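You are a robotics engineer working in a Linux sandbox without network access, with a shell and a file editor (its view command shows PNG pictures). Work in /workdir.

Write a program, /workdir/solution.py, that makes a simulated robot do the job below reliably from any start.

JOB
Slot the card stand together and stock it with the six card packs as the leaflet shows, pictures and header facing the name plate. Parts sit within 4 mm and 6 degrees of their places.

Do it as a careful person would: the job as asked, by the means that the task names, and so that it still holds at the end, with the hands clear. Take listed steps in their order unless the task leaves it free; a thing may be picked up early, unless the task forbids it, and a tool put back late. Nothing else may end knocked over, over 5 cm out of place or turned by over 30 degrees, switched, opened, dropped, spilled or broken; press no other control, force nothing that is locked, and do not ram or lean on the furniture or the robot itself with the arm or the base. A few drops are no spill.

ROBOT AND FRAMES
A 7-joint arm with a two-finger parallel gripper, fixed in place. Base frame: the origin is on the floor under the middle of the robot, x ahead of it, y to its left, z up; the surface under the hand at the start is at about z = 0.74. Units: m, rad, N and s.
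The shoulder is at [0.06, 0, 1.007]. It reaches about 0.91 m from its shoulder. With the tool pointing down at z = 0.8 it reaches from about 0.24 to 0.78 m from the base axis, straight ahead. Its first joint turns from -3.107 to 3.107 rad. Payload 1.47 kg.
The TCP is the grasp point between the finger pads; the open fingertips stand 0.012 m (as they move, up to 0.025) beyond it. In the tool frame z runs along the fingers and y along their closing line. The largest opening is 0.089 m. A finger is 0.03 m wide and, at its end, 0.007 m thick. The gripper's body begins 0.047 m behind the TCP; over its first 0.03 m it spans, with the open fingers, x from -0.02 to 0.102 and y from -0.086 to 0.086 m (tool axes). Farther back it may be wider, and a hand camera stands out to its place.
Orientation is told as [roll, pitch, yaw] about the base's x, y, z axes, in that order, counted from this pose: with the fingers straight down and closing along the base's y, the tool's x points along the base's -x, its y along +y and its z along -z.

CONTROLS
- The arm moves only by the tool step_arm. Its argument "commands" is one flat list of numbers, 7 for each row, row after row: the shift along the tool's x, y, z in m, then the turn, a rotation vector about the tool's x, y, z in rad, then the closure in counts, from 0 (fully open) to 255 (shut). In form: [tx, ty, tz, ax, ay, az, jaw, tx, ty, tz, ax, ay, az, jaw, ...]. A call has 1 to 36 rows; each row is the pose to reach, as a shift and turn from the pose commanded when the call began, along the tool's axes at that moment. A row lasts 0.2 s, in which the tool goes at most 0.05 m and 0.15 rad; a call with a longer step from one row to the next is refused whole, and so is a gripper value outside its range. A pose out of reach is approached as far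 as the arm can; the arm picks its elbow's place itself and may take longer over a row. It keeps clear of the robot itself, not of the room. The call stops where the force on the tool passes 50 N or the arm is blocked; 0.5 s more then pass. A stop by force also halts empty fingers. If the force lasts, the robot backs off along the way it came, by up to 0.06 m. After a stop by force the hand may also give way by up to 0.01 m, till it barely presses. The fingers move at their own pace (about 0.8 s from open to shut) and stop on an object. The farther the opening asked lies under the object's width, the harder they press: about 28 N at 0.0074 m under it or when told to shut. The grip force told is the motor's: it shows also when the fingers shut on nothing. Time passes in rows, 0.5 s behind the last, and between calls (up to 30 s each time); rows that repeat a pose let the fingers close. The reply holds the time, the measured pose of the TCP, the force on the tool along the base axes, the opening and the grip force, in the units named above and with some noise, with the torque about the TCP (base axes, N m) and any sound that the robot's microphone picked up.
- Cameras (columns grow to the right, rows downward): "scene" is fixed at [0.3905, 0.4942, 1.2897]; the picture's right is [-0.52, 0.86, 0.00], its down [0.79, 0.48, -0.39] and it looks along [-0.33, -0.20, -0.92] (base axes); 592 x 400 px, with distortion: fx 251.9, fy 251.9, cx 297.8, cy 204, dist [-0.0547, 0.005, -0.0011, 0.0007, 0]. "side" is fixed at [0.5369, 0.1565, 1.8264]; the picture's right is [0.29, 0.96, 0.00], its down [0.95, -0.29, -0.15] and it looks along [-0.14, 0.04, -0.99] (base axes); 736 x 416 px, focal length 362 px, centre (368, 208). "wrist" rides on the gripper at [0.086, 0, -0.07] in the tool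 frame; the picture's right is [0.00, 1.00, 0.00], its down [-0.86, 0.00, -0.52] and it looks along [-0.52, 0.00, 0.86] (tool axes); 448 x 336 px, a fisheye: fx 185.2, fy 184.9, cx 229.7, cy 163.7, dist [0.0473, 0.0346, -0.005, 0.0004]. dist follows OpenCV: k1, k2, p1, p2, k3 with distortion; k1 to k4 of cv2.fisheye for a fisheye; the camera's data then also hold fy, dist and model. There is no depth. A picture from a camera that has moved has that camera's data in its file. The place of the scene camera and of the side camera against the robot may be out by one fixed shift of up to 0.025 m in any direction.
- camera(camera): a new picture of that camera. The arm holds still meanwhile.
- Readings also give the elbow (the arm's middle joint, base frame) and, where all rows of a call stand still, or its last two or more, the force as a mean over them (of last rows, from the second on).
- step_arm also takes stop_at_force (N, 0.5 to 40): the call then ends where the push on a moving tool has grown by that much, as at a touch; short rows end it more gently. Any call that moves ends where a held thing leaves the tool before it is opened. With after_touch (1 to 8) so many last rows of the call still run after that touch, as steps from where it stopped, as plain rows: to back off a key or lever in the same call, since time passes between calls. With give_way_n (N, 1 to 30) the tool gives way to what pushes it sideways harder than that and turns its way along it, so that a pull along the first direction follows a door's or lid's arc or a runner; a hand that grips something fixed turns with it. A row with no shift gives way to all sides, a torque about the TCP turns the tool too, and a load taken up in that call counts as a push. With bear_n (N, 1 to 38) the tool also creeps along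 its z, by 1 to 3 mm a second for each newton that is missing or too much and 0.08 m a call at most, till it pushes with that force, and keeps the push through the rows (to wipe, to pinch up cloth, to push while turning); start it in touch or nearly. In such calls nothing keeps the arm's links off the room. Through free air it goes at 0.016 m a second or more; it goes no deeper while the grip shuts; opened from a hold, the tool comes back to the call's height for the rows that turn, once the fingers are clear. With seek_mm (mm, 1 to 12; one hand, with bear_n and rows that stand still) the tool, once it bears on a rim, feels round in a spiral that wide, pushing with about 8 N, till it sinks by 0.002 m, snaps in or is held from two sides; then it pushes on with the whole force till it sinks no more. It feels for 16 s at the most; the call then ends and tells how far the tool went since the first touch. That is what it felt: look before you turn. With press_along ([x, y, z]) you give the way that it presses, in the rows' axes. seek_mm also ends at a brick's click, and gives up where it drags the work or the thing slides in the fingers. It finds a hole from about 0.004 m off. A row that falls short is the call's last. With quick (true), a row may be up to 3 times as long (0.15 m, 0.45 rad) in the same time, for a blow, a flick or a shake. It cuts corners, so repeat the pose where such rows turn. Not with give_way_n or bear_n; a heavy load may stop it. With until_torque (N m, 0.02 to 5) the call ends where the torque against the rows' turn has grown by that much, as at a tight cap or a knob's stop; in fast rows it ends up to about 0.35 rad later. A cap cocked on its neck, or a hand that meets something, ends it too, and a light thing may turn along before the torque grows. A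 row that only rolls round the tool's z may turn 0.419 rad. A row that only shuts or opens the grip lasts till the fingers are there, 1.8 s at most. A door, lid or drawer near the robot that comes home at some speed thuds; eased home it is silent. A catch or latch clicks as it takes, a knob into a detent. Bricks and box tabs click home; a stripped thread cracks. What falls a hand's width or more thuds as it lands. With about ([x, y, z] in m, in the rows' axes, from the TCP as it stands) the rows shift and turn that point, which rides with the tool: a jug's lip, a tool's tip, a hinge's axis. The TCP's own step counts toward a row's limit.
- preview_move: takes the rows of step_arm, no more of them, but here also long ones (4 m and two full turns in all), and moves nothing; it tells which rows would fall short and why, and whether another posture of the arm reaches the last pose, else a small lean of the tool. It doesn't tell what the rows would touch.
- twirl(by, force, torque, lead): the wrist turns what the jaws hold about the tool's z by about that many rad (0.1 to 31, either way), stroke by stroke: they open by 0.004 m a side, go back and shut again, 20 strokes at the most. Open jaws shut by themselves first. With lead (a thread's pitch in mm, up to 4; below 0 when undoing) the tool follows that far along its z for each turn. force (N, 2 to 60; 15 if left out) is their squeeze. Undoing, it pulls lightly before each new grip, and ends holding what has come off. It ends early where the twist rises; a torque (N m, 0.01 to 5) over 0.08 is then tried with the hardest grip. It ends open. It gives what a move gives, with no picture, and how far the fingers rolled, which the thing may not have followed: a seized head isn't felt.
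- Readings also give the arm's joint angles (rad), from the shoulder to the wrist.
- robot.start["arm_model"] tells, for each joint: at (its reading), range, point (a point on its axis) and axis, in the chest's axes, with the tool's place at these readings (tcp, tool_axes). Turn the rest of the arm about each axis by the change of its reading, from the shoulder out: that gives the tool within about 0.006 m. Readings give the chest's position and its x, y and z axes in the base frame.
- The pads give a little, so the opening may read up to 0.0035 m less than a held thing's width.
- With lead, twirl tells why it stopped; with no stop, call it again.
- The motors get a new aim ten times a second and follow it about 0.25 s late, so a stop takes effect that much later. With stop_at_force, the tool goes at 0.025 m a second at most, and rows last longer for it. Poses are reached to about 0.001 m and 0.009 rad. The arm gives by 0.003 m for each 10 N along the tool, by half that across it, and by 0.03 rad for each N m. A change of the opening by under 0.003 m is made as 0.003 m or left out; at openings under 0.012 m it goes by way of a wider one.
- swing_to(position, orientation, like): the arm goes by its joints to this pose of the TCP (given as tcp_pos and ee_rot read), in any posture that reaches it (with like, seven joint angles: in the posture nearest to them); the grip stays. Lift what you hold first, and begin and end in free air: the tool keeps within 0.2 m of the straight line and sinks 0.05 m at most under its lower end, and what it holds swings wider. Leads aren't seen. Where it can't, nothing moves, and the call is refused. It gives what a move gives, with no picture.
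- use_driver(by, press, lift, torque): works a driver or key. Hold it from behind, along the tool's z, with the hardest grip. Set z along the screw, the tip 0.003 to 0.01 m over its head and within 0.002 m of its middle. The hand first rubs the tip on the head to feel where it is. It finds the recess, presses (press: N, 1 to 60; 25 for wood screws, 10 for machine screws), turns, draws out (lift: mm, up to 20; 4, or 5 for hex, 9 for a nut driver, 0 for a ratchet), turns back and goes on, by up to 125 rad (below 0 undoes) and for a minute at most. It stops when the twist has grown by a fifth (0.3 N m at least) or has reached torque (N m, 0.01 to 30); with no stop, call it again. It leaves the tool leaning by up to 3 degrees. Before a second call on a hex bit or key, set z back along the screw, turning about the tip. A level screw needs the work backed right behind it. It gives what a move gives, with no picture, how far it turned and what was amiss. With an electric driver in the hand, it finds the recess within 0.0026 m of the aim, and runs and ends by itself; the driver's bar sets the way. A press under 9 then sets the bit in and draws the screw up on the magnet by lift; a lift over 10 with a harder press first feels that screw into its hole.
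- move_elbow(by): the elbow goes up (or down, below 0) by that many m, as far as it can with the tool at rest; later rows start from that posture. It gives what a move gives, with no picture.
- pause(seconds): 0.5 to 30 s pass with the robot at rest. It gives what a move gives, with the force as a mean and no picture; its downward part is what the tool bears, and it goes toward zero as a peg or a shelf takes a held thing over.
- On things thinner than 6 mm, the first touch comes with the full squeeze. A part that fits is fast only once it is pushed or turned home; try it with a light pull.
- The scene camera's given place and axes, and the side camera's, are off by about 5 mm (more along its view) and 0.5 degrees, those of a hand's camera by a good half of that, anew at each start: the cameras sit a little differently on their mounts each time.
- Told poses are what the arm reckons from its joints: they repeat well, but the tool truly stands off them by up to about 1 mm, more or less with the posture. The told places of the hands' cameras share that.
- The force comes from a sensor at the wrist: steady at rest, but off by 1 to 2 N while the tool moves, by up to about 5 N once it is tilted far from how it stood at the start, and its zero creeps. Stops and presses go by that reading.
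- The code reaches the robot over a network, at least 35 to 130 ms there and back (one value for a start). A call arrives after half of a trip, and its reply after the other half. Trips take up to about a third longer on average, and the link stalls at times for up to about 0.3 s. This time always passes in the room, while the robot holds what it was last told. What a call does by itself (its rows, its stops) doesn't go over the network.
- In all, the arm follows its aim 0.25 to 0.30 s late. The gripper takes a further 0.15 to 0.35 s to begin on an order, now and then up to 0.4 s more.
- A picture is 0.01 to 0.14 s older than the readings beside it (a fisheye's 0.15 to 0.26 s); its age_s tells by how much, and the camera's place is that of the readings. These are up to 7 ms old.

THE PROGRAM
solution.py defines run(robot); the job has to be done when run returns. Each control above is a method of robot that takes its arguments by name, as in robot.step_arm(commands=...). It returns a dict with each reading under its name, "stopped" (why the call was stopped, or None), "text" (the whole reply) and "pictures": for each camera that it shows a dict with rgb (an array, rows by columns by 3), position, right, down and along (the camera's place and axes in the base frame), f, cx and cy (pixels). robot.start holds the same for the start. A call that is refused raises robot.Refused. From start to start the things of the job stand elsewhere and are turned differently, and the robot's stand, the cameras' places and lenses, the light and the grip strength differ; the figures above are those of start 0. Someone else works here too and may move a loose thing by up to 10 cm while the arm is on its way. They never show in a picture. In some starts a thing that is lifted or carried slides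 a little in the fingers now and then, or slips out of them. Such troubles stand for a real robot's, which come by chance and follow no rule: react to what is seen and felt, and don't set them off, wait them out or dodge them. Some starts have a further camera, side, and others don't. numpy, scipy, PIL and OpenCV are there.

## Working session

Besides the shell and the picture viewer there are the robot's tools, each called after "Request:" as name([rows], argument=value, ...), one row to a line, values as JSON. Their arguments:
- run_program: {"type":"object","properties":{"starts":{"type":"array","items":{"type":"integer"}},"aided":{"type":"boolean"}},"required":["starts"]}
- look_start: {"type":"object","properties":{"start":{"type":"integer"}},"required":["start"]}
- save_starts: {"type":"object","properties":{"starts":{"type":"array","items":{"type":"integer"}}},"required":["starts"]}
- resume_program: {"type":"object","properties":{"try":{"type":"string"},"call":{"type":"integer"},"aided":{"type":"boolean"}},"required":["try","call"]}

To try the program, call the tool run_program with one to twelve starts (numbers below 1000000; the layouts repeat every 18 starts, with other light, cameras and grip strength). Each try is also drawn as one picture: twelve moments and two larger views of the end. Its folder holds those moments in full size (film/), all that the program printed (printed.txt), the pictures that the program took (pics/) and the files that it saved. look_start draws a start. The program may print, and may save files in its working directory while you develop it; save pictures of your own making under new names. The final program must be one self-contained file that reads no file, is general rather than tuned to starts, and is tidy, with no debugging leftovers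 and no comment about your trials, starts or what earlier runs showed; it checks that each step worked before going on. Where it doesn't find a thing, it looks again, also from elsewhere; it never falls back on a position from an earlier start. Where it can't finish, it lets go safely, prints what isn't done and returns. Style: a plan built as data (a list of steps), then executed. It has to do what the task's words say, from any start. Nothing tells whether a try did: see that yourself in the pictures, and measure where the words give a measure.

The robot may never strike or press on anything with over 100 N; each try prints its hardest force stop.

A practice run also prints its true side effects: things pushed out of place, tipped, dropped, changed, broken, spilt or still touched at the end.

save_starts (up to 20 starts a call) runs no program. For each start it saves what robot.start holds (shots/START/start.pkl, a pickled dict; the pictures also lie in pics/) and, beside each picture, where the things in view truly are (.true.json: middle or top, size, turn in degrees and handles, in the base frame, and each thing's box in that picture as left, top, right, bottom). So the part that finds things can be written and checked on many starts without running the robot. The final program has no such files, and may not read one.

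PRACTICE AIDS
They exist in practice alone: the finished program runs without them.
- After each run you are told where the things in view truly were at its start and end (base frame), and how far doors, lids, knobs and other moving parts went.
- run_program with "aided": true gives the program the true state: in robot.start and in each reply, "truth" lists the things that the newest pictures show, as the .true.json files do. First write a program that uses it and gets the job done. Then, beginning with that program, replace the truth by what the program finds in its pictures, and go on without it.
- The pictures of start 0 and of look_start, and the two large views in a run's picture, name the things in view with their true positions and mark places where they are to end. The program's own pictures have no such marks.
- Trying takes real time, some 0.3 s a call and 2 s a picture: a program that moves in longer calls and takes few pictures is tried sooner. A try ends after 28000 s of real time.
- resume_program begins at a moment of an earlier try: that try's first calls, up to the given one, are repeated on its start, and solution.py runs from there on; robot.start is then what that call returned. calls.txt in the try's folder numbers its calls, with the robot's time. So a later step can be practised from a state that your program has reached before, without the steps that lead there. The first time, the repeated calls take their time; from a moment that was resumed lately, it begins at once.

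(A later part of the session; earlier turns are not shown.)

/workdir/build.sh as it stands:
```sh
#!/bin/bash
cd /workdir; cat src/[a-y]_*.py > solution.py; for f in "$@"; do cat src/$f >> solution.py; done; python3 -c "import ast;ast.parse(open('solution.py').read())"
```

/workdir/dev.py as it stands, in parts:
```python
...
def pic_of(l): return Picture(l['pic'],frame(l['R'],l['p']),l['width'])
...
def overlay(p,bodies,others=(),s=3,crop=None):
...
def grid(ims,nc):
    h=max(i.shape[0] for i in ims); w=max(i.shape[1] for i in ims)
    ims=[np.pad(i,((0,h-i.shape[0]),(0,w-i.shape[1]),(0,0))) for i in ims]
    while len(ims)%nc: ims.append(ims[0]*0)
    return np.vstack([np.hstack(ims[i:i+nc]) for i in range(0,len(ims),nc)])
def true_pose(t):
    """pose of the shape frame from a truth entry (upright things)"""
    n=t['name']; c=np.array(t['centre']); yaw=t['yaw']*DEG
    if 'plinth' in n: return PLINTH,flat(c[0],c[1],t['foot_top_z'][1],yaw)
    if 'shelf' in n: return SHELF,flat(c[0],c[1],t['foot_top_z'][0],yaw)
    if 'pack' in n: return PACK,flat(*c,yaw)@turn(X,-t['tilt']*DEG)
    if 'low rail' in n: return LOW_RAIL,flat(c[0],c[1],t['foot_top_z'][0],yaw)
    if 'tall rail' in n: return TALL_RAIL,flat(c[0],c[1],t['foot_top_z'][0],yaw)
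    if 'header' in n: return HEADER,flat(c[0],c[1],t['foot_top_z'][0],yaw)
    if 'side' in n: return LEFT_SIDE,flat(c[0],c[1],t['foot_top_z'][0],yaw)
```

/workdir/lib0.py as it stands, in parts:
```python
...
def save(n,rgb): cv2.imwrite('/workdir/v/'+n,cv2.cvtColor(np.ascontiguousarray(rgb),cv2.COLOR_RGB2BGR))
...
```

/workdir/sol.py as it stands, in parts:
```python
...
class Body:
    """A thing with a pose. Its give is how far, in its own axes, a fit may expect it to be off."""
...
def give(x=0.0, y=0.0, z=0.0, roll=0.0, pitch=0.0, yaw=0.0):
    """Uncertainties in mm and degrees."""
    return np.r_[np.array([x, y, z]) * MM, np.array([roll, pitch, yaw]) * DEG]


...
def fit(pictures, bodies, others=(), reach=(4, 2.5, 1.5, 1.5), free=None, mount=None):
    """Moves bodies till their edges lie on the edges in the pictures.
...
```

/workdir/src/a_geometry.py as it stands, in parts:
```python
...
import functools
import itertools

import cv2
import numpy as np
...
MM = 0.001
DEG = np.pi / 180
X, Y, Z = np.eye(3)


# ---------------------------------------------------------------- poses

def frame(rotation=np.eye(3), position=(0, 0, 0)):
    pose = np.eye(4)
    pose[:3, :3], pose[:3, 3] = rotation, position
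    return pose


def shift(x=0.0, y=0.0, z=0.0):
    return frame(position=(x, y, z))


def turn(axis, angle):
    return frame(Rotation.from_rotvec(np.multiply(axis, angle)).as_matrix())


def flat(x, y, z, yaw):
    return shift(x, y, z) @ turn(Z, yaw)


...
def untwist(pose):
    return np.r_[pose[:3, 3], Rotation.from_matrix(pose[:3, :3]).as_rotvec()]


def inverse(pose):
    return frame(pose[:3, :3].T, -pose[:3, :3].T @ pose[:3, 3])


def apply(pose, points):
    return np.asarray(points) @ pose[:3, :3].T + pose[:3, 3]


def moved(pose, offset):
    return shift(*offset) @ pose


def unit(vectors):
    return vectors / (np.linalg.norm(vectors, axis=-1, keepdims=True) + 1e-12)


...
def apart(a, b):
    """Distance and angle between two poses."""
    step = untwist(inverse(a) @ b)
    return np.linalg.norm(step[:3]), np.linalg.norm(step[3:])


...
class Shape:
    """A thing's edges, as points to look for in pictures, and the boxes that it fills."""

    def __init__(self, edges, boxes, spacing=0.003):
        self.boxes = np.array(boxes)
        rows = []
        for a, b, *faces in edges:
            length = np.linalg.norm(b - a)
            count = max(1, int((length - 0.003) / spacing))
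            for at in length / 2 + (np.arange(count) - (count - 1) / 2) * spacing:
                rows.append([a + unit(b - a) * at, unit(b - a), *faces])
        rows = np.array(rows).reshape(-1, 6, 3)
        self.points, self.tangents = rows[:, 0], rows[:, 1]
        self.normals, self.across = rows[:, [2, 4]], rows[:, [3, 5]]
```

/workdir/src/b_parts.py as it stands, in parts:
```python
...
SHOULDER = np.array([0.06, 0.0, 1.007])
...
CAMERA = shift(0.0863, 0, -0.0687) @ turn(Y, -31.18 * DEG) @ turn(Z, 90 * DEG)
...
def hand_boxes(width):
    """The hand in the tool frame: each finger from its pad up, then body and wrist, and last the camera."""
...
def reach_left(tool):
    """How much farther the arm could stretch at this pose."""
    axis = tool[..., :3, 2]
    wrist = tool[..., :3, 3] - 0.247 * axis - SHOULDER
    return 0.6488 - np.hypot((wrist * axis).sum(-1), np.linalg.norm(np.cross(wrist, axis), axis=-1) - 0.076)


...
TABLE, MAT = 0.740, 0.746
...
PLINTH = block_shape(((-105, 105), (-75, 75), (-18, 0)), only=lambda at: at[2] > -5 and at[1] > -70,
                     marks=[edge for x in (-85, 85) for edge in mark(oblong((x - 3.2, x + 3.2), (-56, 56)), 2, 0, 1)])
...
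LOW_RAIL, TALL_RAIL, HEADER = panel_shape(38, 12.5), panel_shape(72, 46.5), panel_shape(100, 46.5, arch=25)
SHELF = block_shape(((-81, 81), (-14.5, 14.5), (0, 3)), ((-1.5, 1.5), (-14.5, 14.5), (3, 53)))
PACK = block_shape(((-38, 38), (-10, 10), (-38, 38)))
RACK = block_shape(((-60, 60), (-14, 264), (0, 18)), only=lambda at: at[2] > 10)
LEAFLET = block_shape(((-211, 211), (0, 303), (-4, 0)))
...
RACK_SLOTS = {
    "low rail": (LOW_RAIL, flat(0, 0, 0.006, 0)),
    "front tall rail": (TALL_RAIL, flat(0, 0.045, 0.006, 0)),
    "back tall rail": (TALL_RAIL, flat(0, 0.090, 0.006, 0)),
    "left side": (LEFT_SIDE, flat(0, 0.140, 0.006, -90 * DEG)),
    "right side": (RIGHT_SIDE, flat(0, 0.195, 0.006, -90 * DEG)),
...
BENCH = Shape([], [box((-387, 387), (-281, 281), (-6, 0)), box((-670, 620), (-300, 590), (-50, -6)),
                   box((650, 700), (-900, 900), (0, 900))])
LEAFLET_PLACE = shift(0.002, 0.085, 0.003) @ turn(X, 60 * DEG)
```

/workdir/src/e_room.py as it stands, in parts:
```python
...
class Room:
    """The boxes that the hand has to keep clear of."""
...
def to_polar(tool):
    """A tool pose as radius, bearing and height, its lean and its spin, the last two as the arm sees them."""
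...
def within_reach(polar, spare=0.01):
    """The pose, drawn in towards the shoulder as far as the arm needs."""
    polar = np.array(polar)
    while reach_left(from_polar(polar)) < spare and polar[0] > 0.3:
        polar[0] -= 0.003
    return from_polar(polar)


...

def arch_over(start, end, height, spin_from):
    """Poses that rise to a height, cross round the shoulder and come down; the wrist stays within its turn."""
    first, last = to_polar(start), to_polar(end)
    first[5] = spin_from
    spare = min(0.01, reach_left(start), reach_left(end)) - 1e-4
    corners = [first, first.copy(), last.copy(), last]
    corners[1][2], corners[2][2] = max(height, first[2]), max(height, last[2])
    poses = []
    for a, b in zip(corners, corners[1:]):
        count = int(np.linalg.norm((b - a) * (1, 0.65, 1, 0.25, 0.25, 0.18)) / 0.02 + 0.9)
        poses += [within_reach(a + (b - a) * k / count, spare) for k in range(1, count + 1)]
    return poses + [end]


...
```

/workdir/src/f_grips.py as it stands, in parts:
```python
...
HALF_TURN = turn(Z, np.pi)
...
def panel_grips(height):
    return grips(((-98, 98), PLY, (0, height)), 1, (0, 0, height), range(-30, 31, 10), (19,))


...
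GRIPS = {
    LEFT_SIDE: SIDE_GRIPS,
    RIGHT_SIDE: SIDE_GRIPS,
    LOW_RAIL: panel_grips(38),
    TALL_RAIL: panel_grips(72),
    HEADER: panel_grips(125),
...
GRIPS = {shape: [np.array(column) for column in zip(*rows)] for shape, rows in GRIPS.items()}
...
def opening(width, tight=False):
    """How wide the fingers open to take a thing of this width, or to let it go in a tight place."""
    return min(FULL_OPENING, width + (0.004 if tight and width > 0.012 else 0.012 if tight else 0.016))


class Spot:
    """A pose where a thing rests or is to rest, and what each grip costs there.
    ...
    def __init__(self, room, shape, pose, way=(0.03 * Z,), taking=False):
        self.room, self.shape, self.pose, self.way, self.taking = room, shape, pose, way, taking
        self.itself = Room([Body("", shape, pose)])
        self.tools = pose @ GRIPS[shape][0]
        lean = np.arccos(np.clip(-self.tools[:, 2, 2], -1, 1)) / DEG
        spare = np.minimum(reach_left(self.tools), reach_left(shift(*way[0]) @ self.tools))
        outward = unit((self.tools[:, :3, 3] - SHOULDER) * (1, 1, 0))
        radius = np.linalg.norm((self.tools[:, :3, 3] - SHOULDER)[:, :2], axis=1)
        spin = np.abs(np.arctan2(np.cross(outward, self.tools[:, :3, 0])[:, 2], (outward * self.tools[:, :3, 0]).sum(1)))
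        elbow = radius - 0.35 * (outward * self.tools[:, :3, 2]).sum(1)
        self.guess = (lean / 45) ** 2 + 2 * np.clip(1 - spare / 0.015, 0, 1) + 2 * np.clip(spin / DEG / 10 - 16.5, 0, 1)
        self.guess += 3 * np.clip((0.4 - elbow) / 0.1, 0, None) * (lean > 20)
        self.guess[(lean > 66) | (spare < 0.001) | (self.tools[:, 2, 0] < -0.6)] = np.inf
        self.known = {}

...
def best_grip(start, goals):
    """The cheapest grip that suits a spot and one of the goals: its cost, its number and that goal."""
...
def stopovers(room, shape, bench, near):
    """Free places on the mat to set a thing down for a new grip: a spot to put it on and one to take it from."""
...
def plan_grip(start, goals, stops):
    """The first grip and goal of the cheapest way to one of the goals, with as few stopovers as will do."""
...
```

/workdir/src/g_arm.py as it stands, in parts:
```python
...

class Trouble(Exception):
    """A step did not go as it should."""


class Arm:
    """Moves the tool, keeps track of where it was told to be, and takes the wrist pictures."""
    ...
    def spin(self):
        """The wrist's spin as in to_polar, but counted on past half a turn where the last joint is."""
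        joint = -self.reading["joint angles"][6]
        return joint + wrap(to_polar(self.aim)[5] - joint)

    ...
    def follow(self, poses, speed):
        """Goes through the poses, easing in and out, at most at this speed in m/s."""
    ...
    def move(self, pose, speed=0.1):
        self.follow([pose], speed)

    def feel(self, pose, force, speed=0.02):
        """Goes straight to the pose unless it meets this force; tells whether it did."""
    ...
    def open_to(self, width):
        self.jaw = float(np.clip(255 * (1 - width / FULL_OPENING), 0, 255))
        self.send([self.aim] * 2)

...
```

```bash
cd /workdir && sed -i 's/range(-30, 31, 10), (19,))/range(-30, 31, 10), (14, 19))/' src/f_grips.py && (python3 t3.py "range(4,11)" > /tmp/a.txt & sleep 1; python3 t3.py "range(11,18)" > /tmp/b.txt; wait; cat /tmp/a.txt /tmp/b.txt)
```

```text
{'L': 6, 'R': 6, 'l': 28, 't': 28, 'h': 28, 's': 654, 'p': 2744}
4 3s lef 1.1/0/w5 rig 1.1/0/w5 low 2.6/0/w5 fro 1.0/0/w5 bac 1.0/0/w5 hea 1.0/0/w5 she 3.1/15/w3 she 3.1/15/w3 she* 6.1/35/w29 she 2.3/0/w3 ros 2.3/0/w76 ros 5.7/0/w76 sun 2.2/0/w76 sun 3.5/0/w76 str 2.2/0/w76 str 3.5/0/w76
5 2s lef 1.1/0/w5 rig 1.1/0/w5 low 2.6/0/w5 fro 1.0/0/w5 bac 1.0/0/w5 hea 1.0/0/w5 she 3.1/15/w3 she 3.1/15/w3 she 2.3/0/w3 ros 2.3/0/w76 ros 3.7/0/w76 sun 2.2/0/w76 sun 4.9/15/w76 str 2.2/0/w76 str 3.5/0/w76
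6 12s lef 1.1/0/w5 rig 1.1/0/w5 low 2.6/0/w5 fro 1.0/0/w5 bac 1.0/0/w5 hea 1.0/0/w5 she 3.1/15/w3 she 3.1/15/w3 she 2.3/0/w3 ros 2.3/0/w76 ros* 5.1/15/w76 ros 3.7/0/w76 sun 2.2/0/w76 sun 3.5/0/w76 str 2.2/0/w76 str 3.5/0/w76
7 13s lef 1.1/0/w5 rig 1.1/0/w5 low 2.6/0/w5 fro 1.0/0/w5 bac 1.0/0/w5 hea 1.1/10/w5 she 3.1/15/w3 she 3.2/0/w3 she* 6.3/45/w3 she 2.3/0/w3 ros 2.3/0/w76 ros 3.7/0/w76 sun 2.3/0/w76 sun 3.5/0/w76 str 2.3/0/w76 str* 5.0/25/w20 str 3.5/0/w76
8 14s lef 1.1/0/w5 rig 1.1/0/w5 low 2.6/0/w5 fro 1.0/0/w5 bac 1.0/0/w5 hea 1.0/0/w5 she 3.1/15/w3 she 3.1/15/w3 she* 6.1/35/w29 she 2.3/0/w3 ros 2.3/0/w76 ros 3.7/0/w76 sun 2.2/0/w76 sun 3.5/0/w76 str 3.8/15/w76 str* 10.1/33/w76 str 3.5/0/w76
9 5s lef 1.1/0/w5 rig 1.1/0/w5 low 2.6/0/w5 fro 1.0/0/w5 bac 1.0/0/w5 hea 1.0/0/w5 she 3.1/15/w3 she 3.2/0/w3 she* 6.1/35/w29 she 2.3/0/w3 ros 3.1/0/w76 ros 4.7/15/w76 sun 2.2/0/w76 sun 3.5/0/w76 str 2.2/0/w76 str 3.5/0/w76
10 2s lef 1.1/0/w5 rig 1.1/0/w5 low 2.6/0/w5 fro 1.0/0/w5 bac 1.0/0/w5 hea 1.0/0/w5 she 3.1/15/w3 she 3.4/0/w3 she 5.1/35/w3 ros 2.3/0/w76 ros 3.7/0/w76 sun 2.2/0/w76 sun 3.5/0/w76 str 2.3/8/w76 str 4.4/0/w76
{'L': 6, 'R': 6, 'l': 28, 't': 28, 'h': 28, 's': 654, 'p': 2744}
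11 2s lef 1.1/0/w5 rig 1.1/0/w5 low 2.6/0/w5 fro 1.0/0/w5 bac 1.0/0/w5 hea 1.0/0/w5 she 3.1/15/w3 she 3.1/15/w3 she 2.3/0/w3 ros 2.7/15/w76 ros 5.2/0/w76 sun 2.2/0/w76 sun 4.0/15/w76 str 2.2/0/w76 str 3.5/0/w76
12 2s lef 1.1/0/w5 rig 1.1/0/w5 low 2.6/0/w5 fro 1.0/0/w5 bac 1.0/0/w5 hea 1.0/0/w5 she 3.1/15/w3 she 3.1/15/w3 she 2.3/0/w3 ros 2.3/0/w76 ros 3.7/0/w76 sun 2.2/0/w76 sun 4.0/15/w76 str 2.2/0/w76 str 3.5/0/w76
13 10s lef 1.1/0/w5 rig 1.1/0/w5 low 2.6/0/w5 fro 1.0/0/w5 bac 1.0/0/w5 hea 1.1/10/w5 she 3.1/15/w3 she 3.2/0/w3 she 2.3/0/w3 ros 2.3/0/w76 ros 3.7/0/w76 sun 2.4/0/w76 sun* 8.1/55/w76 sun 3.5/0/w76 str 2.2/0/w76 str 4.7/15/w76
14 3s lef 1.1/0/w5 rig 1.1/0/w5 low 2.6/0/w5 fro 1.0/0/w5 bac 1.0/0/w5 hea 1.0/0/w5 she 3.1/15/w3 she 3.1/15/w3 she* 11.2/62/w29 she 2.3/0/w3 ros 2.3/0/w76 ros 4.3/15/w76 sun 2.5/0/w76 sun 3.5/0/w76 str 2.2/0/w76 str 3.5/0/w76
15 4s lef 1.1/0/w5 rig 1.1/0/w5 low 2.6/0/w5 fro 1.0/0/w5 bac 1.0/0/w5 hea 1.0/0/w5 she 3.1/15/w3 she 3.2/0/w3 she* 5.6/25/w29 she 2.3/0/w3 ros 2.3/0/w76 ros 3.7/0/w76 sun 2.2/0/w76 sun 3.5/0/w76 str 2.2/0/w76 str 3.5/0/w76
16 33s lef 1.1/0/w5 rig 1.1/0/w5 low 2.6/0/w5 fro 1.0/0/w5 bac 1.0/0/w5 hea 1.0/0/w5 she 3.1/15/w3 she 3.2/0/w3 she 4.3/0/w3 ros 2.3/0/w76 ros* 10.9/0/w76 ros* 8.3/35/w76 ros 3.7/0/w76 sun 2.3/0/w76 sun 3.5/0/w76 str 3.6/15/w76 str* 9.4/30/w76 str 4.7/15/w76
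17 4s lef 1.1/0/w5 rig 1.1/0/w5 low 2.6/0/w5 fro 1.0/0/w5 bac 1.0/0/w5 hea 1.0/0/w5 she 3.1/15/w3 she 3.1/15/w3 she* 7.0/45/w3 she 2.3/0/w3 ros 2.3/0/w76 ros 4.3/15/w76 sun 2.2/0/w76 sun 4.3/0/w76 str 2.4/15/w76 str 5.0/15/w76
```

```bash
cd /workdir && python3 - <<'E'
s=open('src/e_room.py').read()
i=s.index('def arch_over')
s=s[:i]+'''def strain(tools):
    """How awkward poses are for the arm: leaning, stretched out, folded up or at the end of the wrist's turn."""
    spans = (tools[..., :3, 3] - SHOULDER) * (1, 1, 0)
    outward, across, along = unit(spans), tools[..., :3, 0], tools[..., :3, 2]
    lean = np.arccos(np.clip(-along[..., 2], -1, 1))
    spin = np.abs(np.arctan2(np.cross(outward, across)[..., 2], (outward * across).sum(-1)))
    room_behind = np.linalg.norm(spans, axis=-1) - 0.35 * (outward * along).sum(-1)
    spare = reach_left(tools)
    cost = (lean / (45 * DEG)) ** 2 + 2 * np.clip(1 - spare / 0.015, 0, 1) + 2 * np.clip((spin / DEG - 160) / 12, 0, 1)
    cost = cost + 30 * np.clip(0.4 - room_behind, 0, None) * np.clip(lean / (20 * DEG), 0, 1) ** 2
    return np.where((lean > 66 * DEG) | (spare < MM) | (across[..., 2] < -0.6), np.inf, cost)


def vantage(eye, target, spins=range(-150, 151, 30)):
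    """The easiest tool pose from which the camera looks from about this place at the target."""
    along = unit(np.subtract(target, eye))
    poses = []
    for spin in spins:
        inward = -turn(Z, np.arctan2(eye[1], eye[0] - SHOULDER[0]) + spin * DEG)[:3, 0]
        down = unit(inward - along * (inward @ along))
        wanted = frame(np.array([np.cross(down, along), down, along]).T, eye) @ inverse(CAMERA)
        pose = within_reach(to_polar(wanted), 0.015)
        poses.append((strain(pose) + 15 * apart(pose, wanted)[0] + abs(spin) / 300, spin, pose))
    return min(poses)[2]


def arch_over(start, end, height, spin_from):
    """Three legs: up to a height, across round the shoulder, and down. The wrist stays within its turn."""
    first, last = to_polar(start), to_polar(end)
    first[5] = spin_from
    spare = min(0.01, reach_left(start), reach_left(end)) - 1e-4
    corners = [first, first.copy(), last.copy(), last]
    corners[1][2], corners[2][2] = max(height, first[2]), max(height, last[2])
    legs = []
    for a, b in zip(corners, corners[1:]):
        count = int(np.linalg.norm((b - a) * (1, 0.65, 1, 0.25, 0.25, 0.18)) / 0.015 + 0.95)
        legs.append([within_reach(a + (b - a) * k / count, spare) for k in range(1, count + 1)])
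    return legs


def route(room, load, start, end, spin_from, margin=0.025):
    """The lowest way between two poses that keeps the load, boxes with their seats on the tool, clear of the room."""
    def gap(tool):
        return min(room.gap(tool @ seat, boxes) for seat, boxes in load)

    needs = min(gap(start), 0.003) - 1.5 * MM, margin, min(gap(end), 0.003) - 1.5 * MM
    for height in np.arange(min(start[2, 3], end[2, 3]), 1.2, 0.015):
        legs = arch_over(start, end, height, spin_from)
        if all(gap(pose) >= needs[k] for k in (1, 0, 2) for pose in legs[k]):
            return [pose for leg in legs for pose in leg] + [end]
    raise Trouble("there is no free way")
'''
open('src/e_room.py','w').write(s)
s=open('src/g_arm.py').read()
s=s.replace('''class Trouble(Exception):
    """A step did not go as it should."""


''','')
open('src/g_arm.py','w').write(s)
s=open('src/a_geometry.py').read()
s=s.replace('''X, Y, Z = np.eye(3)
''','''X, Y, Z = np.eye(3)


class Trouble(Exception):
    """Something did not go as it should."""
''').replace('import itertools\n','import itertools\nfrom collections import namedtuple\n').replace('''def moved(pose, offset):
    return shift(*offset) @ pose


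''','')
open('src/a_geometry.py','w').write(s)
s=open('src/f_grips.py').read()
i=s.index('        lean = np.arccos'); j=s.index('        self.known = {}')
s=s[:i]+'''        self.guess = np.maximum(strain(self.tools), strain(shift(*way[0]) @ self.tools))
'''+s[j:]
open('src/f_grips.py','w').write(s)
E
cat > src/h_plan.py <<'E'


# ---------------------------------------------------------------- the plan

# place: in mm from the middle of the plinth's top, with the name plate towards -y.
# aim: how far from that place to steer. way: where the part pauses on its way down, from the aim.
Step = namedtuple("Step", "part place aim way reversible")
TIERS = (("rose", 35, 73.5), ("sunflower", 0, 39.5), ("strawberry", -35, 5.5))
PLAN = [
    Step("left side", (-85, 0, -11.5), (0, 0, 0), [(0, 0, 18)], False),
    Step("right side", (85, 0, -11.5), (0, 0, 0), [(0, 0, 18)], False),
    Step("low rail", (0, -52.5, 2), (0, 0, 0), [(0, 0, 35)], True),
    Step("tall rail", (0, -17.5, 2), (0, 0, 0), [(0, 0, 69)], True),
    Step("tall rail", (0, 17.5, 36), (0, 0, 0), [(0, 0, 69)], True),
    Step("header", (0, 52.5, 70), (0, 0, 0), [(0, 0, 69)], False),
    *(Step("shelf", (0, y, z), (0, 0.8, 0), [(0, -5, 66), (0, -5, 41), (0, 0, 39)], True) for _, y, z in TIERS),
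    *(Step(f"{kind} pack", (42 * side, y, z + 41), (1.5 * side, 0, 0), [(0, 0, 64)], False)
      for kind, y, z in TIERS for side in (-1, 1)),
]
E
cat > src/i_worker.py <<'E'


# ---------------------------------------------------------------- the worker

RESTING = give(2, 2, 0.3, 0.3, 0.3, 2.5)


class Worker:
    """Keeps a picture of the bench in mind and carries out the steps of the plan."""

    def __init__(self, robot):
        self.arm = Arm(robot)
        self.mount = Body("camera", None, np.eye(4), give(2, 2, 2, 0.4, 0.4, 0.4))
        self.hand = Body("hand", None, self.arm.tool)
        self.things, self.placed, self.held = [], {}, None
        self.bench = self.plinth = None

    def room(self, without=None):
        return Room([body for body in self.things if body is not without])

    def look(self):
        picture = self.arm.look(self.mount)
        self.hand.local = picture.tool
        return picture

    def go(self, pose, speed=0.14):
        load = [(np.eye(4), hand_boxes(round(self.arm.width, 3)))]
        if self.held:
            load.append((self.held.local, self.held.shape.boxes))
        self.arm.follow(route(self.room(self.held), load, self.arm.aim, pose, self.arm.spin), speed)

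    def measure(self, picture, bodies, free=None):
        others = [body for body in self.things if body not in bodies and body.shape is not BENCH]
        return fit([picture], bodies, others, free=free)

    # ------------------------------------------------------------ one step

    def goals(self, step, body):
        stand = self.plinth.pose
        way = [stand[:3, :3] @ offset * MM for offset in step.way]
        aim = stand @ shift(*np.add(step.place, step.aim) * MM)
        return [Spot(self.room(body), body.shape, aim @ flip, way) for flip in (np.eye(4), HALF_TURN)[:1 + step.reversible]]

    def choose(self, step):
        """The part to take for a step, the grip, and where to put it: its place or a stopover."""
        options = []
        for body in self.things:
            if body.name == step.part and body not in self.placed.values():
                start, goals = Spot(self.room(body), body.shape, body.pose, taking=True), self.goals(step, body)
                distance = np.linalg.norm(body.pose[:3, 3] - SHOULDER)
                options.append((min(best_grip(start, goals)[0], 20) + distance, body, start, goals))
        for _, body, start, goals in sorted(options, key=lambda option: option[0]):
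            _, grip, goal = plan_grip(start, goals, lambda: stopovers(start.room, body.shape, self.bench.pose, self.plinth.pose))
            if goal:
                return body, grip, goal, goal in goals
        raise Trouble("no such part can be reached")

    def take(self, body, grip):
        arm, (pose, width, _) = self.arm, (column[grip] for column in GRIPS[body.shape])
        arm.open_to(opening(width))
        self.go(body.pose @ pose @ shift(z=-0.045))
        share, count = self.measure(self.look(), [body])[body]
        self.note("pick", body, share, count)
        if share < 0.5:
            raise Trouble("it is not where it was")
        arm.move(body.pose @ pose @ shift(z=-0.03))
        if arm.feel(body.pose @ pose, 6, 0.025):
            raise Trouble("the fingers met something")
        arm.open_to(max(0.0, width - 0.008))
        if not -0.004 < arm.width - width < 0.002:
            raise Trouble("the fingers missed it")
        self.held, closing = body, np.abs(pose[:3, 1])
        body.parent, body.local = self.hand, inverse(pose)
        body.give = give(*(1 - 0.5 * closing), *(0.4 + 0.4 * closing))
        self.note("held", body, *self.measure(self.look(), [body])[body])
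        arm.move(shift(z=0.018) @ arm.aim, 0.04)

    def put(self, body, goal, final):
        arm, anchor = self.arm, self.plinth if final else self.bench
        seat = inverse(anchor.pose) @ goal.pose

        def tool_at(offset):
            return shift(*offset) @ anchor.pose @ seat @ inverse(body.local)

        self.go(tool_at(goal.way[0]), 0.1)
        for k, offset in enumerate(goal.way):
            if k and arm.feel(tool_at(offset), 6):
                raise Trouble("it caught on the way")
            if k < 2:
                found = self.measure(self.look(), [body, self.plinth, *self.placed.values()])
                self.note("hover", body, *found[body], found[self.plinth])
                arm.move(tool_at(offset), 0.03)
        end = tool_at((0, 0, 0))
        touched = arm.feel(shift(z=-0.003) @ end, 5, 0.02)
        left = arm.tool[2, 3] - end[2, 3]
        self.note("down", body, touched, left, arm.reading["ft_force"])
        if left > 0.003:
            self.note("stuck", body, *self.measure(self.look(), [body])[body])
            raise Trouble("it does not go in")
        arm.open_to(opening(arm.width, True))
        self.held = None
        body.put(anchor.pose @ seat, self.plinth if final else None)
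        body.give = give(1, 1, 0.7, 1, 1, 1) if final else RESTING
        arm.move(arm.aim @ shift(z=-0.045), 0.05)
        bodies = [body, self.plinth, *self.placed.values()]
        found = self.measure(self.look(), bodies)
        self.note("after", body, *found[body], found[self.plinth])

    def carry_out(self, number, step):
        for _ in range(4):
            body, grip, goal, final = self.choose(step)
            self.take(body, grip)
            self.put(body, goal, final)
            if final:
                self.placed[number] = body
                return
E
cat > src/z_dev.py <<'E'


import pickle, traceback
np.set_printoptions(suppress=True, precision=2, linewidth=200)
def fmt(T): v = untwist(T); return np.r_[v[:3]/MM, v[3:]/DEG].round(1)
def true_pose(t):
    n=t['name']; c=np.array(t['centre']); yaw=t['yaw']*DEG
    if 'plinth' in n: return 'plinth',PLINTH,flat(c[0],c[1],t['foot_top_z'][1],yaw)
    if 'shelf' in n: return 'shelf',SHELF,flat(c[0],c[1],t['foot_top_z'][0],yaw)
    if 'pack' in n: return n.split()[0]+' pack',PACK,flat(*c,yaw)@turn(X,-t['tilt']*DEG)
SHAPES = {v: k for k, v in list(globals().items()) if isinstance(v, Shape)}
class Dev(Worker):
    def __init__(self, robot):
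        super().__init__(robot); self.log = []; self.truth = robot.start.get('truth'); self.tag = 'survey'
        cam = robot.camera
        def camera(**k):
            r = cam(**k); self.raw = r; return r
        robot.camera = camera
    def state(self):
        return [dict(name=b.name, shape=SHAPES[b.shape], pose=b.pose, held=b is self.held, placed=b in self.placed.values(), give=b.give) for b in self.things]
    def look(self):
        p = super().look()
        self.log.append(dict(tag=self.tag, pic=self.raw['pictures']['wrist'], R=p.tool[:3,:3], p=p.tool[:3,3], width=p.width, q=self.arm.reading['joint angles'], truth=self.raw.get('truth'), before=self.state(), mount=self.mount.local))
        return p
    def note(self, tag, body, *a):
        a = [np.round(x, 4) if not isinstance(x, bool) else x for x in a]
        if tag != 'down':
            self.log[-1].update(tag=tag, after=self.state(), name=body.name, index=self.things.index(body))
            old = self.log[-1]['before'][self.things.index(body)]['pose']
            pl = self.log[-1]['before'][self.things.index(self.plinth)]['pose']
            a += ['d', fmt(inverse(old) @ body.pose)] + (['pl', fmt(inverse(pl) @ self.plinth.pose)[[0,1,2,5]]] if tag in ('hover', 'after') else [])
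        else: a[1] *= 1000
        print(len(self.log) - 1, f"t{self.arm.reading['t']:.0f}", tag, body.name, *a)
    def survey(self):
        T = self.truth
        lr = [t for t in T if t['name'] == 'low rail'][0]
        K = flat(*lr['centre'][:2], MAT, lr['yaw'] * DEG); B = K @ shift(.25, .236)
        self.bench = Body('bench', BENCH, B); rack = Body('rack', RACK, K, give(2,2,.3,0,0,1))
        self.things = [self.bench, Body('leaflet', LEAFLET, B @ LEAFLET_PLACE), rack]
        self.things += [Body(n.replace('front ', '').replace('back ', ''), s, p, give(1,1,.3,1,1,1), rack) for n, (s, p) in RACK_SLOTS.items()]
        for t in T:
            r = true_pose(t)
            if r: self.things.append(Body(*r, RESTING))
        self.plinth = [b for b in self.things if b.name == 'plinth'][0]
        self.plinth.give = give(2, 2, .3, .05, .05, 1.5)
        self.arm.open_to(0.004)
        pics = []
        def view(eye, target, *spins):
            pose = vantage(np.array(eye), target, *spins)
            self.arm.follow([p for leg in arch_over(self.arm.aim, pose, 0.99, self.arm.spin) for p in leg] + [pose], 0.16)
            pics.append(self.look())
        c = B[:3, 3]; e = SHOULDER + unit((c - SHOULDER) * (1, 1, 0)) * 0.44; e[2] = 1.2
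        view(e, e - Z, (0,))
        for eye, target in (((.15,-.22,.36),(.17,-.18,0)), ((.38,-.25,.34),(.31,-.17,0)), ((.41,-.02,.34),(.31,-.05,0)), ((.15,.04,.34),(.2,0,0)), ((-.12,0,.36),(-.12,-.04,0)), ((-.31,-.19,.36),(-.24,-.14,0))):
            view(apply(B, eye), apply(B, target))
        P = self.plinth.pose[:3, 3]
        for spin in (100, 0, -100):
            d = turn(Z, np.arctan2(P[1], P[0] - .06) + spin * DEG)[:3, 0]
            view(P + 0.27 * Z + 0.1 * d, P, (spin,))
        bodies = self.things[2:]
        fit(pics, [self.plinth], bodies, reach=(6, 4, 2.5, 1.5), mount=self.mount)
        found = fit(pics, bodies, self.things[1:2], mount=self.mount)
        print('mount', fmt(self.mount.local), [round(found[b][0], 2) for b in bodies])
        self.log[-1]['after'] = self.state()
def run(robot):
    w = Dev(robot)
    try:
        w.survey()
        for k, step in enumerate(PLAN): w.carry_out(k, step)
    except Exception:
        print(traceback.format_exc()[-500:])
    finally:
        pickle.dump(w.log, open('log.pkl', 'wb'))
E
./build.sh z_dev.py
```

```text
(no output)
```

Request:
run_program(starts=[5], aided=true)

```text
start 5: the program ran to its end; ended at 122 s after 65 calls; force stops 0; side effects: stand rail1 is still touched; picture: runs/010_start5/film.png
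truly, at the start (base frame, m): stand plinth middle [0.395, 0.319, 0.755], turned -155.0 degrees; stepped side middle [0.259, 0.5, 0.824], turned -135.0 degrees; stepped side middle [0.303, 0.543, 0.824], turned -135.0 degrees; low rail middle [0.163, 0.403, 0.771], turned -45.0 degrees; tall rail middle [0.194, 0.435, 0.788], turned -45.0 degrees; tall rail middle [0.226, 0.467, 0.788], turned -45.0 degrees; header panel middle [0.339, 0.58, 0.814], turned -45.0 degrees; divided shelf middle [0.63, 0.2, 0.772], turned 146.0 degrees; strawberry card pack middle [0.52, 0.138, 0.784], turned -42.0 degrees; strawberry card pack middle [0.615, -0.035, 0.784], turned 113.0 degrees; divided shelf middle [0.704, 0.237, 0.772], turned -45.0 degrees; sunflower card pack middle [0.789, 0.26, 0.784], turned -92.0 degrees; sunflower card pack middle [0.474, 0.092, 0.784], turned -49.0 degrees; divided shelf middle [0.523, 0.41, 0.772], turned -45.0 degrees; rose card pack middle [0.566, 0.184, 0.784], turned -42.0 degrees; rose card pack middle [0.73, 0.078, 0.784], turned -153.0 degrees
truly, at the end (base frame, m): stand plinth middle [0.395, 0.319, 0.755], turned -155.0 degrees; stepped side middle [0.466, 0.351, 0.825], turned -155.0 degrees; stepped side middle [0.319, 0.283, 0.825], turned -155.0 degrees; low rail middle [0.373, 0.366, 0.787], turned -155.0 degrees; tall rail middle [0.194, 0.435, 0.788], turned -45.0 degrees; tall rail middle [0.226, 0.467, 0.788], turned -45.0 degrees; header panel middle [0.339, 0.58, 0.814], turned -45.0 degrees; divided shelf middle [0.63, 0.2, 0.772], turned 146.0 degrees; strawberry card pack middle [0.52, 0.138, 0.784], turned -42.0 degrees; strawberry card pack middle [0.615, -0.035, 0.784], turned 113.0 degrees; divided shelf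 middle [0.704, 0.237, 0.772], turned -45.0 degrees; sunflower card pack middle [0.789, 0.26, 0.784], turned -92.0 degrees; sunflower card pack middle [0.474, 0.092, 0.784], turned -49.0 degrees; divided shelf middle [0.523, 0.41, 0.772], turned -45.0 degrees; rose card pack middle [0.566, 0.184, 0.784], turned -42.0 degrees; rose card pack middle [0.73, 0.078, 0.784], turned -153.0 degrees
mount [-1.8  2.3 -2.5 -0.2  0.2  0.2] [np.float64(0.94), np.float64(0.91), np.float64(0.89), np.float64(0.95), np.float64(0.91), np.float64(0.94), np.float64(0.96), np.float64(1.0), np.float64(0.96), np.float64(0.95), np.float64(0.91), np.float64(0.97), np.float64(0.95), np.float64(0.96), np.float64(0.98), np.float64(0.93), np.float64(0.91)]
10 t50 pick left side 0.865 173 d [ 0.   0.7  0.  -0.9 -0.   0.4]
11 t55 held left side 0.7965 90 d [ 0.  -0.  -0.   0.2  0.1  0.1]
12 t63 hover left side 0.9402 110 [  0.99 221.  ] d [-0.  -0.  -0.   0.1 -0.1 -0. ] pl [ 0.1 -0.3  0.3 -0. ]
12 t66 down left side True 1.0 [ 0.3 -0.4  0.1]
13 t69 after left side 0.9133 179 [  1. 231.] d [ 0.   0.4  0.3 -0.1  0.   0.2] pl [-0.   0.   0.1 -0. ]
14 t74 pick right side 0.899 187 d [ 0.3  0.4  0.  -0.4  0.1  0.4]
15 t79 held right side 0.8036 90 d [ 0.4  0.2  0.3 -0.2 -0.   0.5]
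16 t86 hover right side 0.9091 100 [  0.98 124.  ] d [-0.3  0.1  0.  -0.  -0.1 -0.1] pl [-1.  -0.7  0.2  0. ]
16 t89 down right side True 0.5 [-0.3  0.  -0.6]
17 t92 after right side 0.7273 144 [  1. 136.] d [ 0.1 -0.2  0.  -0.3 -0.2  0.1] pl [ 0.5 -0.5 -0.1  0. ]
18 t100 pick low rail 0.7519 100 d [ 0.   0.5  0.  -0.1  0.2 -0.4]
19 t104 held low rail 0.7455 41 d [ 0.  -0.6 -0.   0.3  0.1  0.3]
20 t118 hover low rail 0.4909 27 [  1. 128.] d [ 0.  -0.1 -0.   0.  -0.  -0.2] pl [ 1.2  2.5  0.1 -0.2]
20 t122 down low rail True 5.2 [1.1 0.7 0.1]
21 t122 stuck low rail 0.5273 29 d [ 0.2  0.3 -0.  -0.1  0.1 -0.1]
Traceback (most recent call last):
  File "solution.py", line 955, in run
    for k, step in enumerate(PLAN): w.carry_out(k, step)
                                    ~~~~~~~~~~~^^^^^^^^^
  File "solution.py", line 883, in carry_out
    self.put(body, goal, final)
    ~~~~~~~~^^^^^^^^^^^^^^^^^^^
  File "solution.py", line 869, in put
    raise Trouble("it does not go in")
<run_path>.Trouble: it does not go in
```

```bash
cd /workdir && cat >> dev.py <<'E'
import sol
def bodies_of(l,key='after',L=None):
    st=l.get(key) or l['before']
    return [Body(s['name'],getattr(sol,s['shape']),s['pose'].copy(),s['give']) for s in st]
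def pic_m(l,mount=None):
    p=pic_of(l); p.pose=p.told@(l['mount'] if mount is None else mount); return p
def show(run,idx,s=2,nc=2,crop=(20,0,440,290),key='after'):
    L=load(run); ims=[]
    for i in idx:
        l=L[i]; B=[b for b in bodies_of(l,key) if b.shape is not BENCH]
        im=overlay(pic_m(l),B,s=s,crop=crop).copy(); cv2.putText(im,f"{i} {l['tag']}",(5,25),0,.8,(0,255,255),2); ims.append(im)
    save('s.png',grid(ims,nc))
E
python3 -c "
from dev import *
show('010',[12,16,17,19,20,21])"
```

```text
(no output)
```

View /workdir/v/s.png

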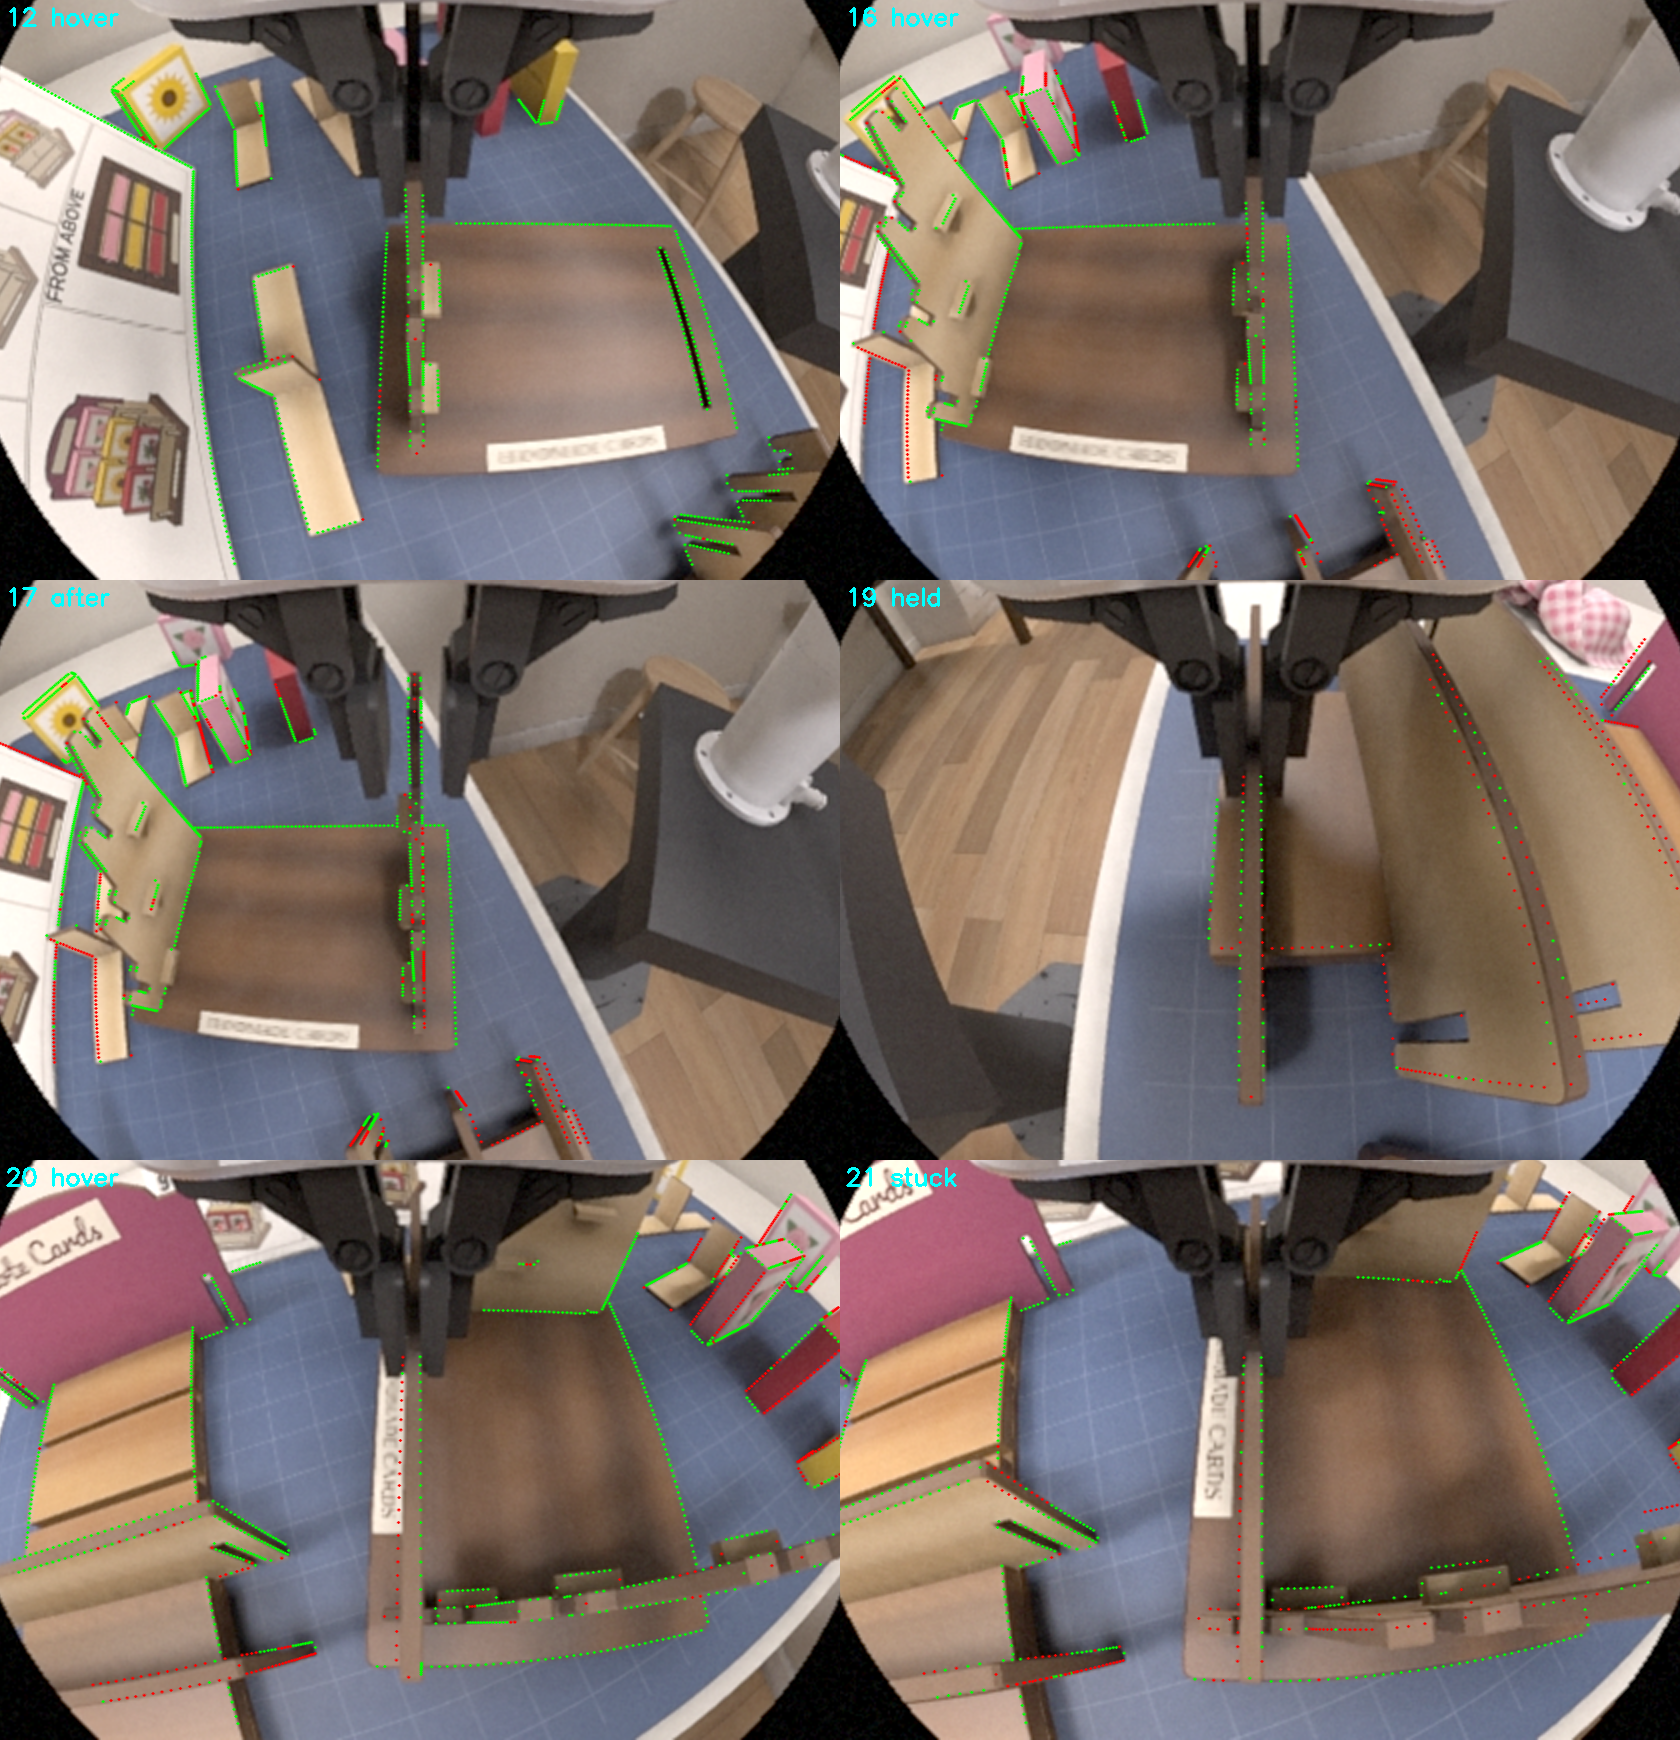

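```bash
cd /workdir && cat > t4.py <<'E'
from dev import *
import sys
run=sys.argv[1]
L=load(run); n=10
B=bodies_of(L[n-1]); 
static=[b for b in B if b.shape in (PLINTH,SHELF,PACK,RACK,HEADER)]
others=[b for b in B if b not in static and b.shape is not BENCH]
for idx in (range(n),range(len(L))):
    idx=list(idx)
    mount=Body('m',None,L[-1]['mount'].copy(),give(5,5,5,1,1,1))
    P=[pic_m(L[i]) for i in idx]
    for k in range(2): fit(P,static,others,mount=mount)
    print('mount',fmt(mount.local),'plinth',fmt([b for b in B if b.shape is PLINTH][0].pose))
    if len(idx)>n:
      for i,p in zip(idx,P):
        W=Body('w',None,p.tool.copy(),give(5,5,5,1,1,1)); S=[Body(b.name,b.shape,inverse(W.pose)@b.pose,parent=W) for b in static]
        q=pic_m(L[i],mount.local); f=fit([q],S,others,free=[W])
        d=inverse(W.local)@p.tool
        print(i,L[i]['tag'],fmt(d),'world',(p.tool[:3,:3]@d[:3,3]*1000).round(1),sum(v[1] for v in f.values()),np.round(L[i]['q'],1),L[i]['pic']['age_s'])
E
python3 t4.py 010
```

```text
mount [-1.57  2.51 -2.59 -0.15  0.18  0.15] plinth [ 393.93  318.95  763.57    0.08   -0.04 -155.16]
mount [-1.79  2.5  -1.65 -0.21  0.22  0.17] plinth [ 394.12  318.74  763.5     0.09   -0.1  -155.18]
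0 survey [ 0.79  0.81 -0.32  0.05  0.02  0.12] world [ 0.9 -0.3  0.7] 1420 [ 0.9 -0.7 -0.2  2.5 -0.2  0.8  0.1] 0.188
1 survey [ 0.73 -0.29  0.08  0.09  0.06  0.04] world [ 0.1 -0.7  0.3] 981 [ 0.5  0.1  0.2  1.8 -0.4  1.5  2.5] 0.189
2 survey [ 0.11 -1.07 -0.36  0.    0.19 -0.23] world [0.9 0.4 0.5] 541 [ 0.2 -0.  -0.1  2.  -0.3  0.9  1.4] 0.18
3 survey [ 0.13  0.73 -0.31 -0.07  0.07  0.01] world [ 0.1 -0.8  0.2] 740 [-0.   0.4  0.1  1.5  0.1  0.9 -0.1] 0.192
4 survey [ 0.26  0.93 -0.11 -0.02 -0.    0.09] world [ 0.9 -0.3  0.3] 820 [ 0.1  0.2  0.4  1.8  0.1  0.7 -0.7] 0.194
5 survey [ 0.36 -0.08  0.37  0.06 -0.02 -0.01] world [ 0.2  0.4 -0.2] 1252 [ 0.4 -0.   0.5  2.1  0.   0.6 -0. ] 0.172
6 survey [-0.57  1.08 -0.49  0.06  0.25  0.1 ] world [0.9 0.9 0.3] 292 [ 0.5  0.1  0.7  1.8  0.2  1.3 -1.9] 0.186
7 survey [-0.18 -0.59 -0.1  -0.01 -0.08 -0.03] world [-0.1 -0.6  0.1] 614 [ 0.3  0.1  0.5  1.9  0.1  1.3 -2. ] 0.178
8 survey [-0.2   0.29 -0.13  0.05 -0.06  0.07] world [ 0.  -0.4  0.1] 1473 [ 0.3 -0.   0.5  2.2  0.   0.8 -0. ] 0.178
9 survey [-0.3  -0.14 -0.86 -0.01  0.04 -0.02] world [0.  0.5 0.8] 816 [ 0.3  0.1  0.5  1.9 -0.2  1.3  2.1] 0.192
10 pick [ 0.2  -0.82 -0.35 -0.16  0.17 -0.12] world [-0.7 -0.4  0.3] 320 [ 0.4  0.4  0.9  1.9 -0.3  1.1 -1. ] 0.189
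11 held [ 0.17 -0.49  0.17 -0.15  0.17  0.09] world [-0.5 -0.2 -0.2] 226 [ 0.4  0.5  0.9  1.9 -0.4  0.9 -0.9] 0.189
12 hover [-0.04 -0.21  0.04 -0.06  0.04 -0.06] world [-0.2 -0.1 -0. ] 560 [ 0.   0.4  0.7  1.9 -0.3  1.  -1.1] 0.184
13 after [-0.29 -0.2  -0.24 -0.11  0.09  0.  ] world [-0.1 -0.4  0.2] 728 [ 0.   0.4  0.7  1.8 -0.3  1.  -1.1] 0.181
14 pick [ 0.77 -0.08 -0.14 -0.15 -0.14 -0.01] world [-0.6  0.5  0.1] 349 [ 0.5  0.6  0.8  1.6 -0.4  1.2 -1. ] 0.181
15 held [ 0.51 -0.14 -0.3  -0.15  0.   -0.02] world [-0.5  0.3  0.3] 271 [ 0.5  0.6  0.8  1.7 -0.5  1.  -0.9] 0.191
16 hover [-0.68 -0.45  0.32  0.13 -0.11 -0.  ] world [-0.1 -0.8 -0.3] 573 [ 0.  -0.3  0.8  2.5  0.2  0.9 -1.4] 0.181
17 after [-0.78 -0.29 -0.29  0.07 -0.14 -0.03] world [ 0.1 -0.8  0.3] 710 [ 0.  -0.3  0.7  2.4  0.3  1.  -1.4] 0.174
18 pick [-0.24 -0.1   0.03 -0.02 -0.33 -0.04] world [-0.1  0.2 -0. ] 98 [-0.3 -0.3  1.6  2.4  0.4  0.8  1.8] 0.179
19 held [-1.01 -0.02  0.27  0.05  0.03 -0.08] world [-0.7  0.7 -0.3] 35 [-0.6 -0.4  1.9  2.4  0.6  0.7  1.7] 0.176
20 hover [-0.32  0.32  0.46  0.   -0.13 -0.05] world [ 0.2  0.4 -0.5] 639 [ 0.1  0.3  0.8  2.2 -0.3  0.8 -2.5] 0.171
21 stuck [-0.26  0.34  0.52 -0.06 -0.05 -0.02] world [ 0.1  0.4 -0.5] 512 [ 0.1  0.3  0.8  2.2 -0.3  0.7 -2.5] 0.169
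```

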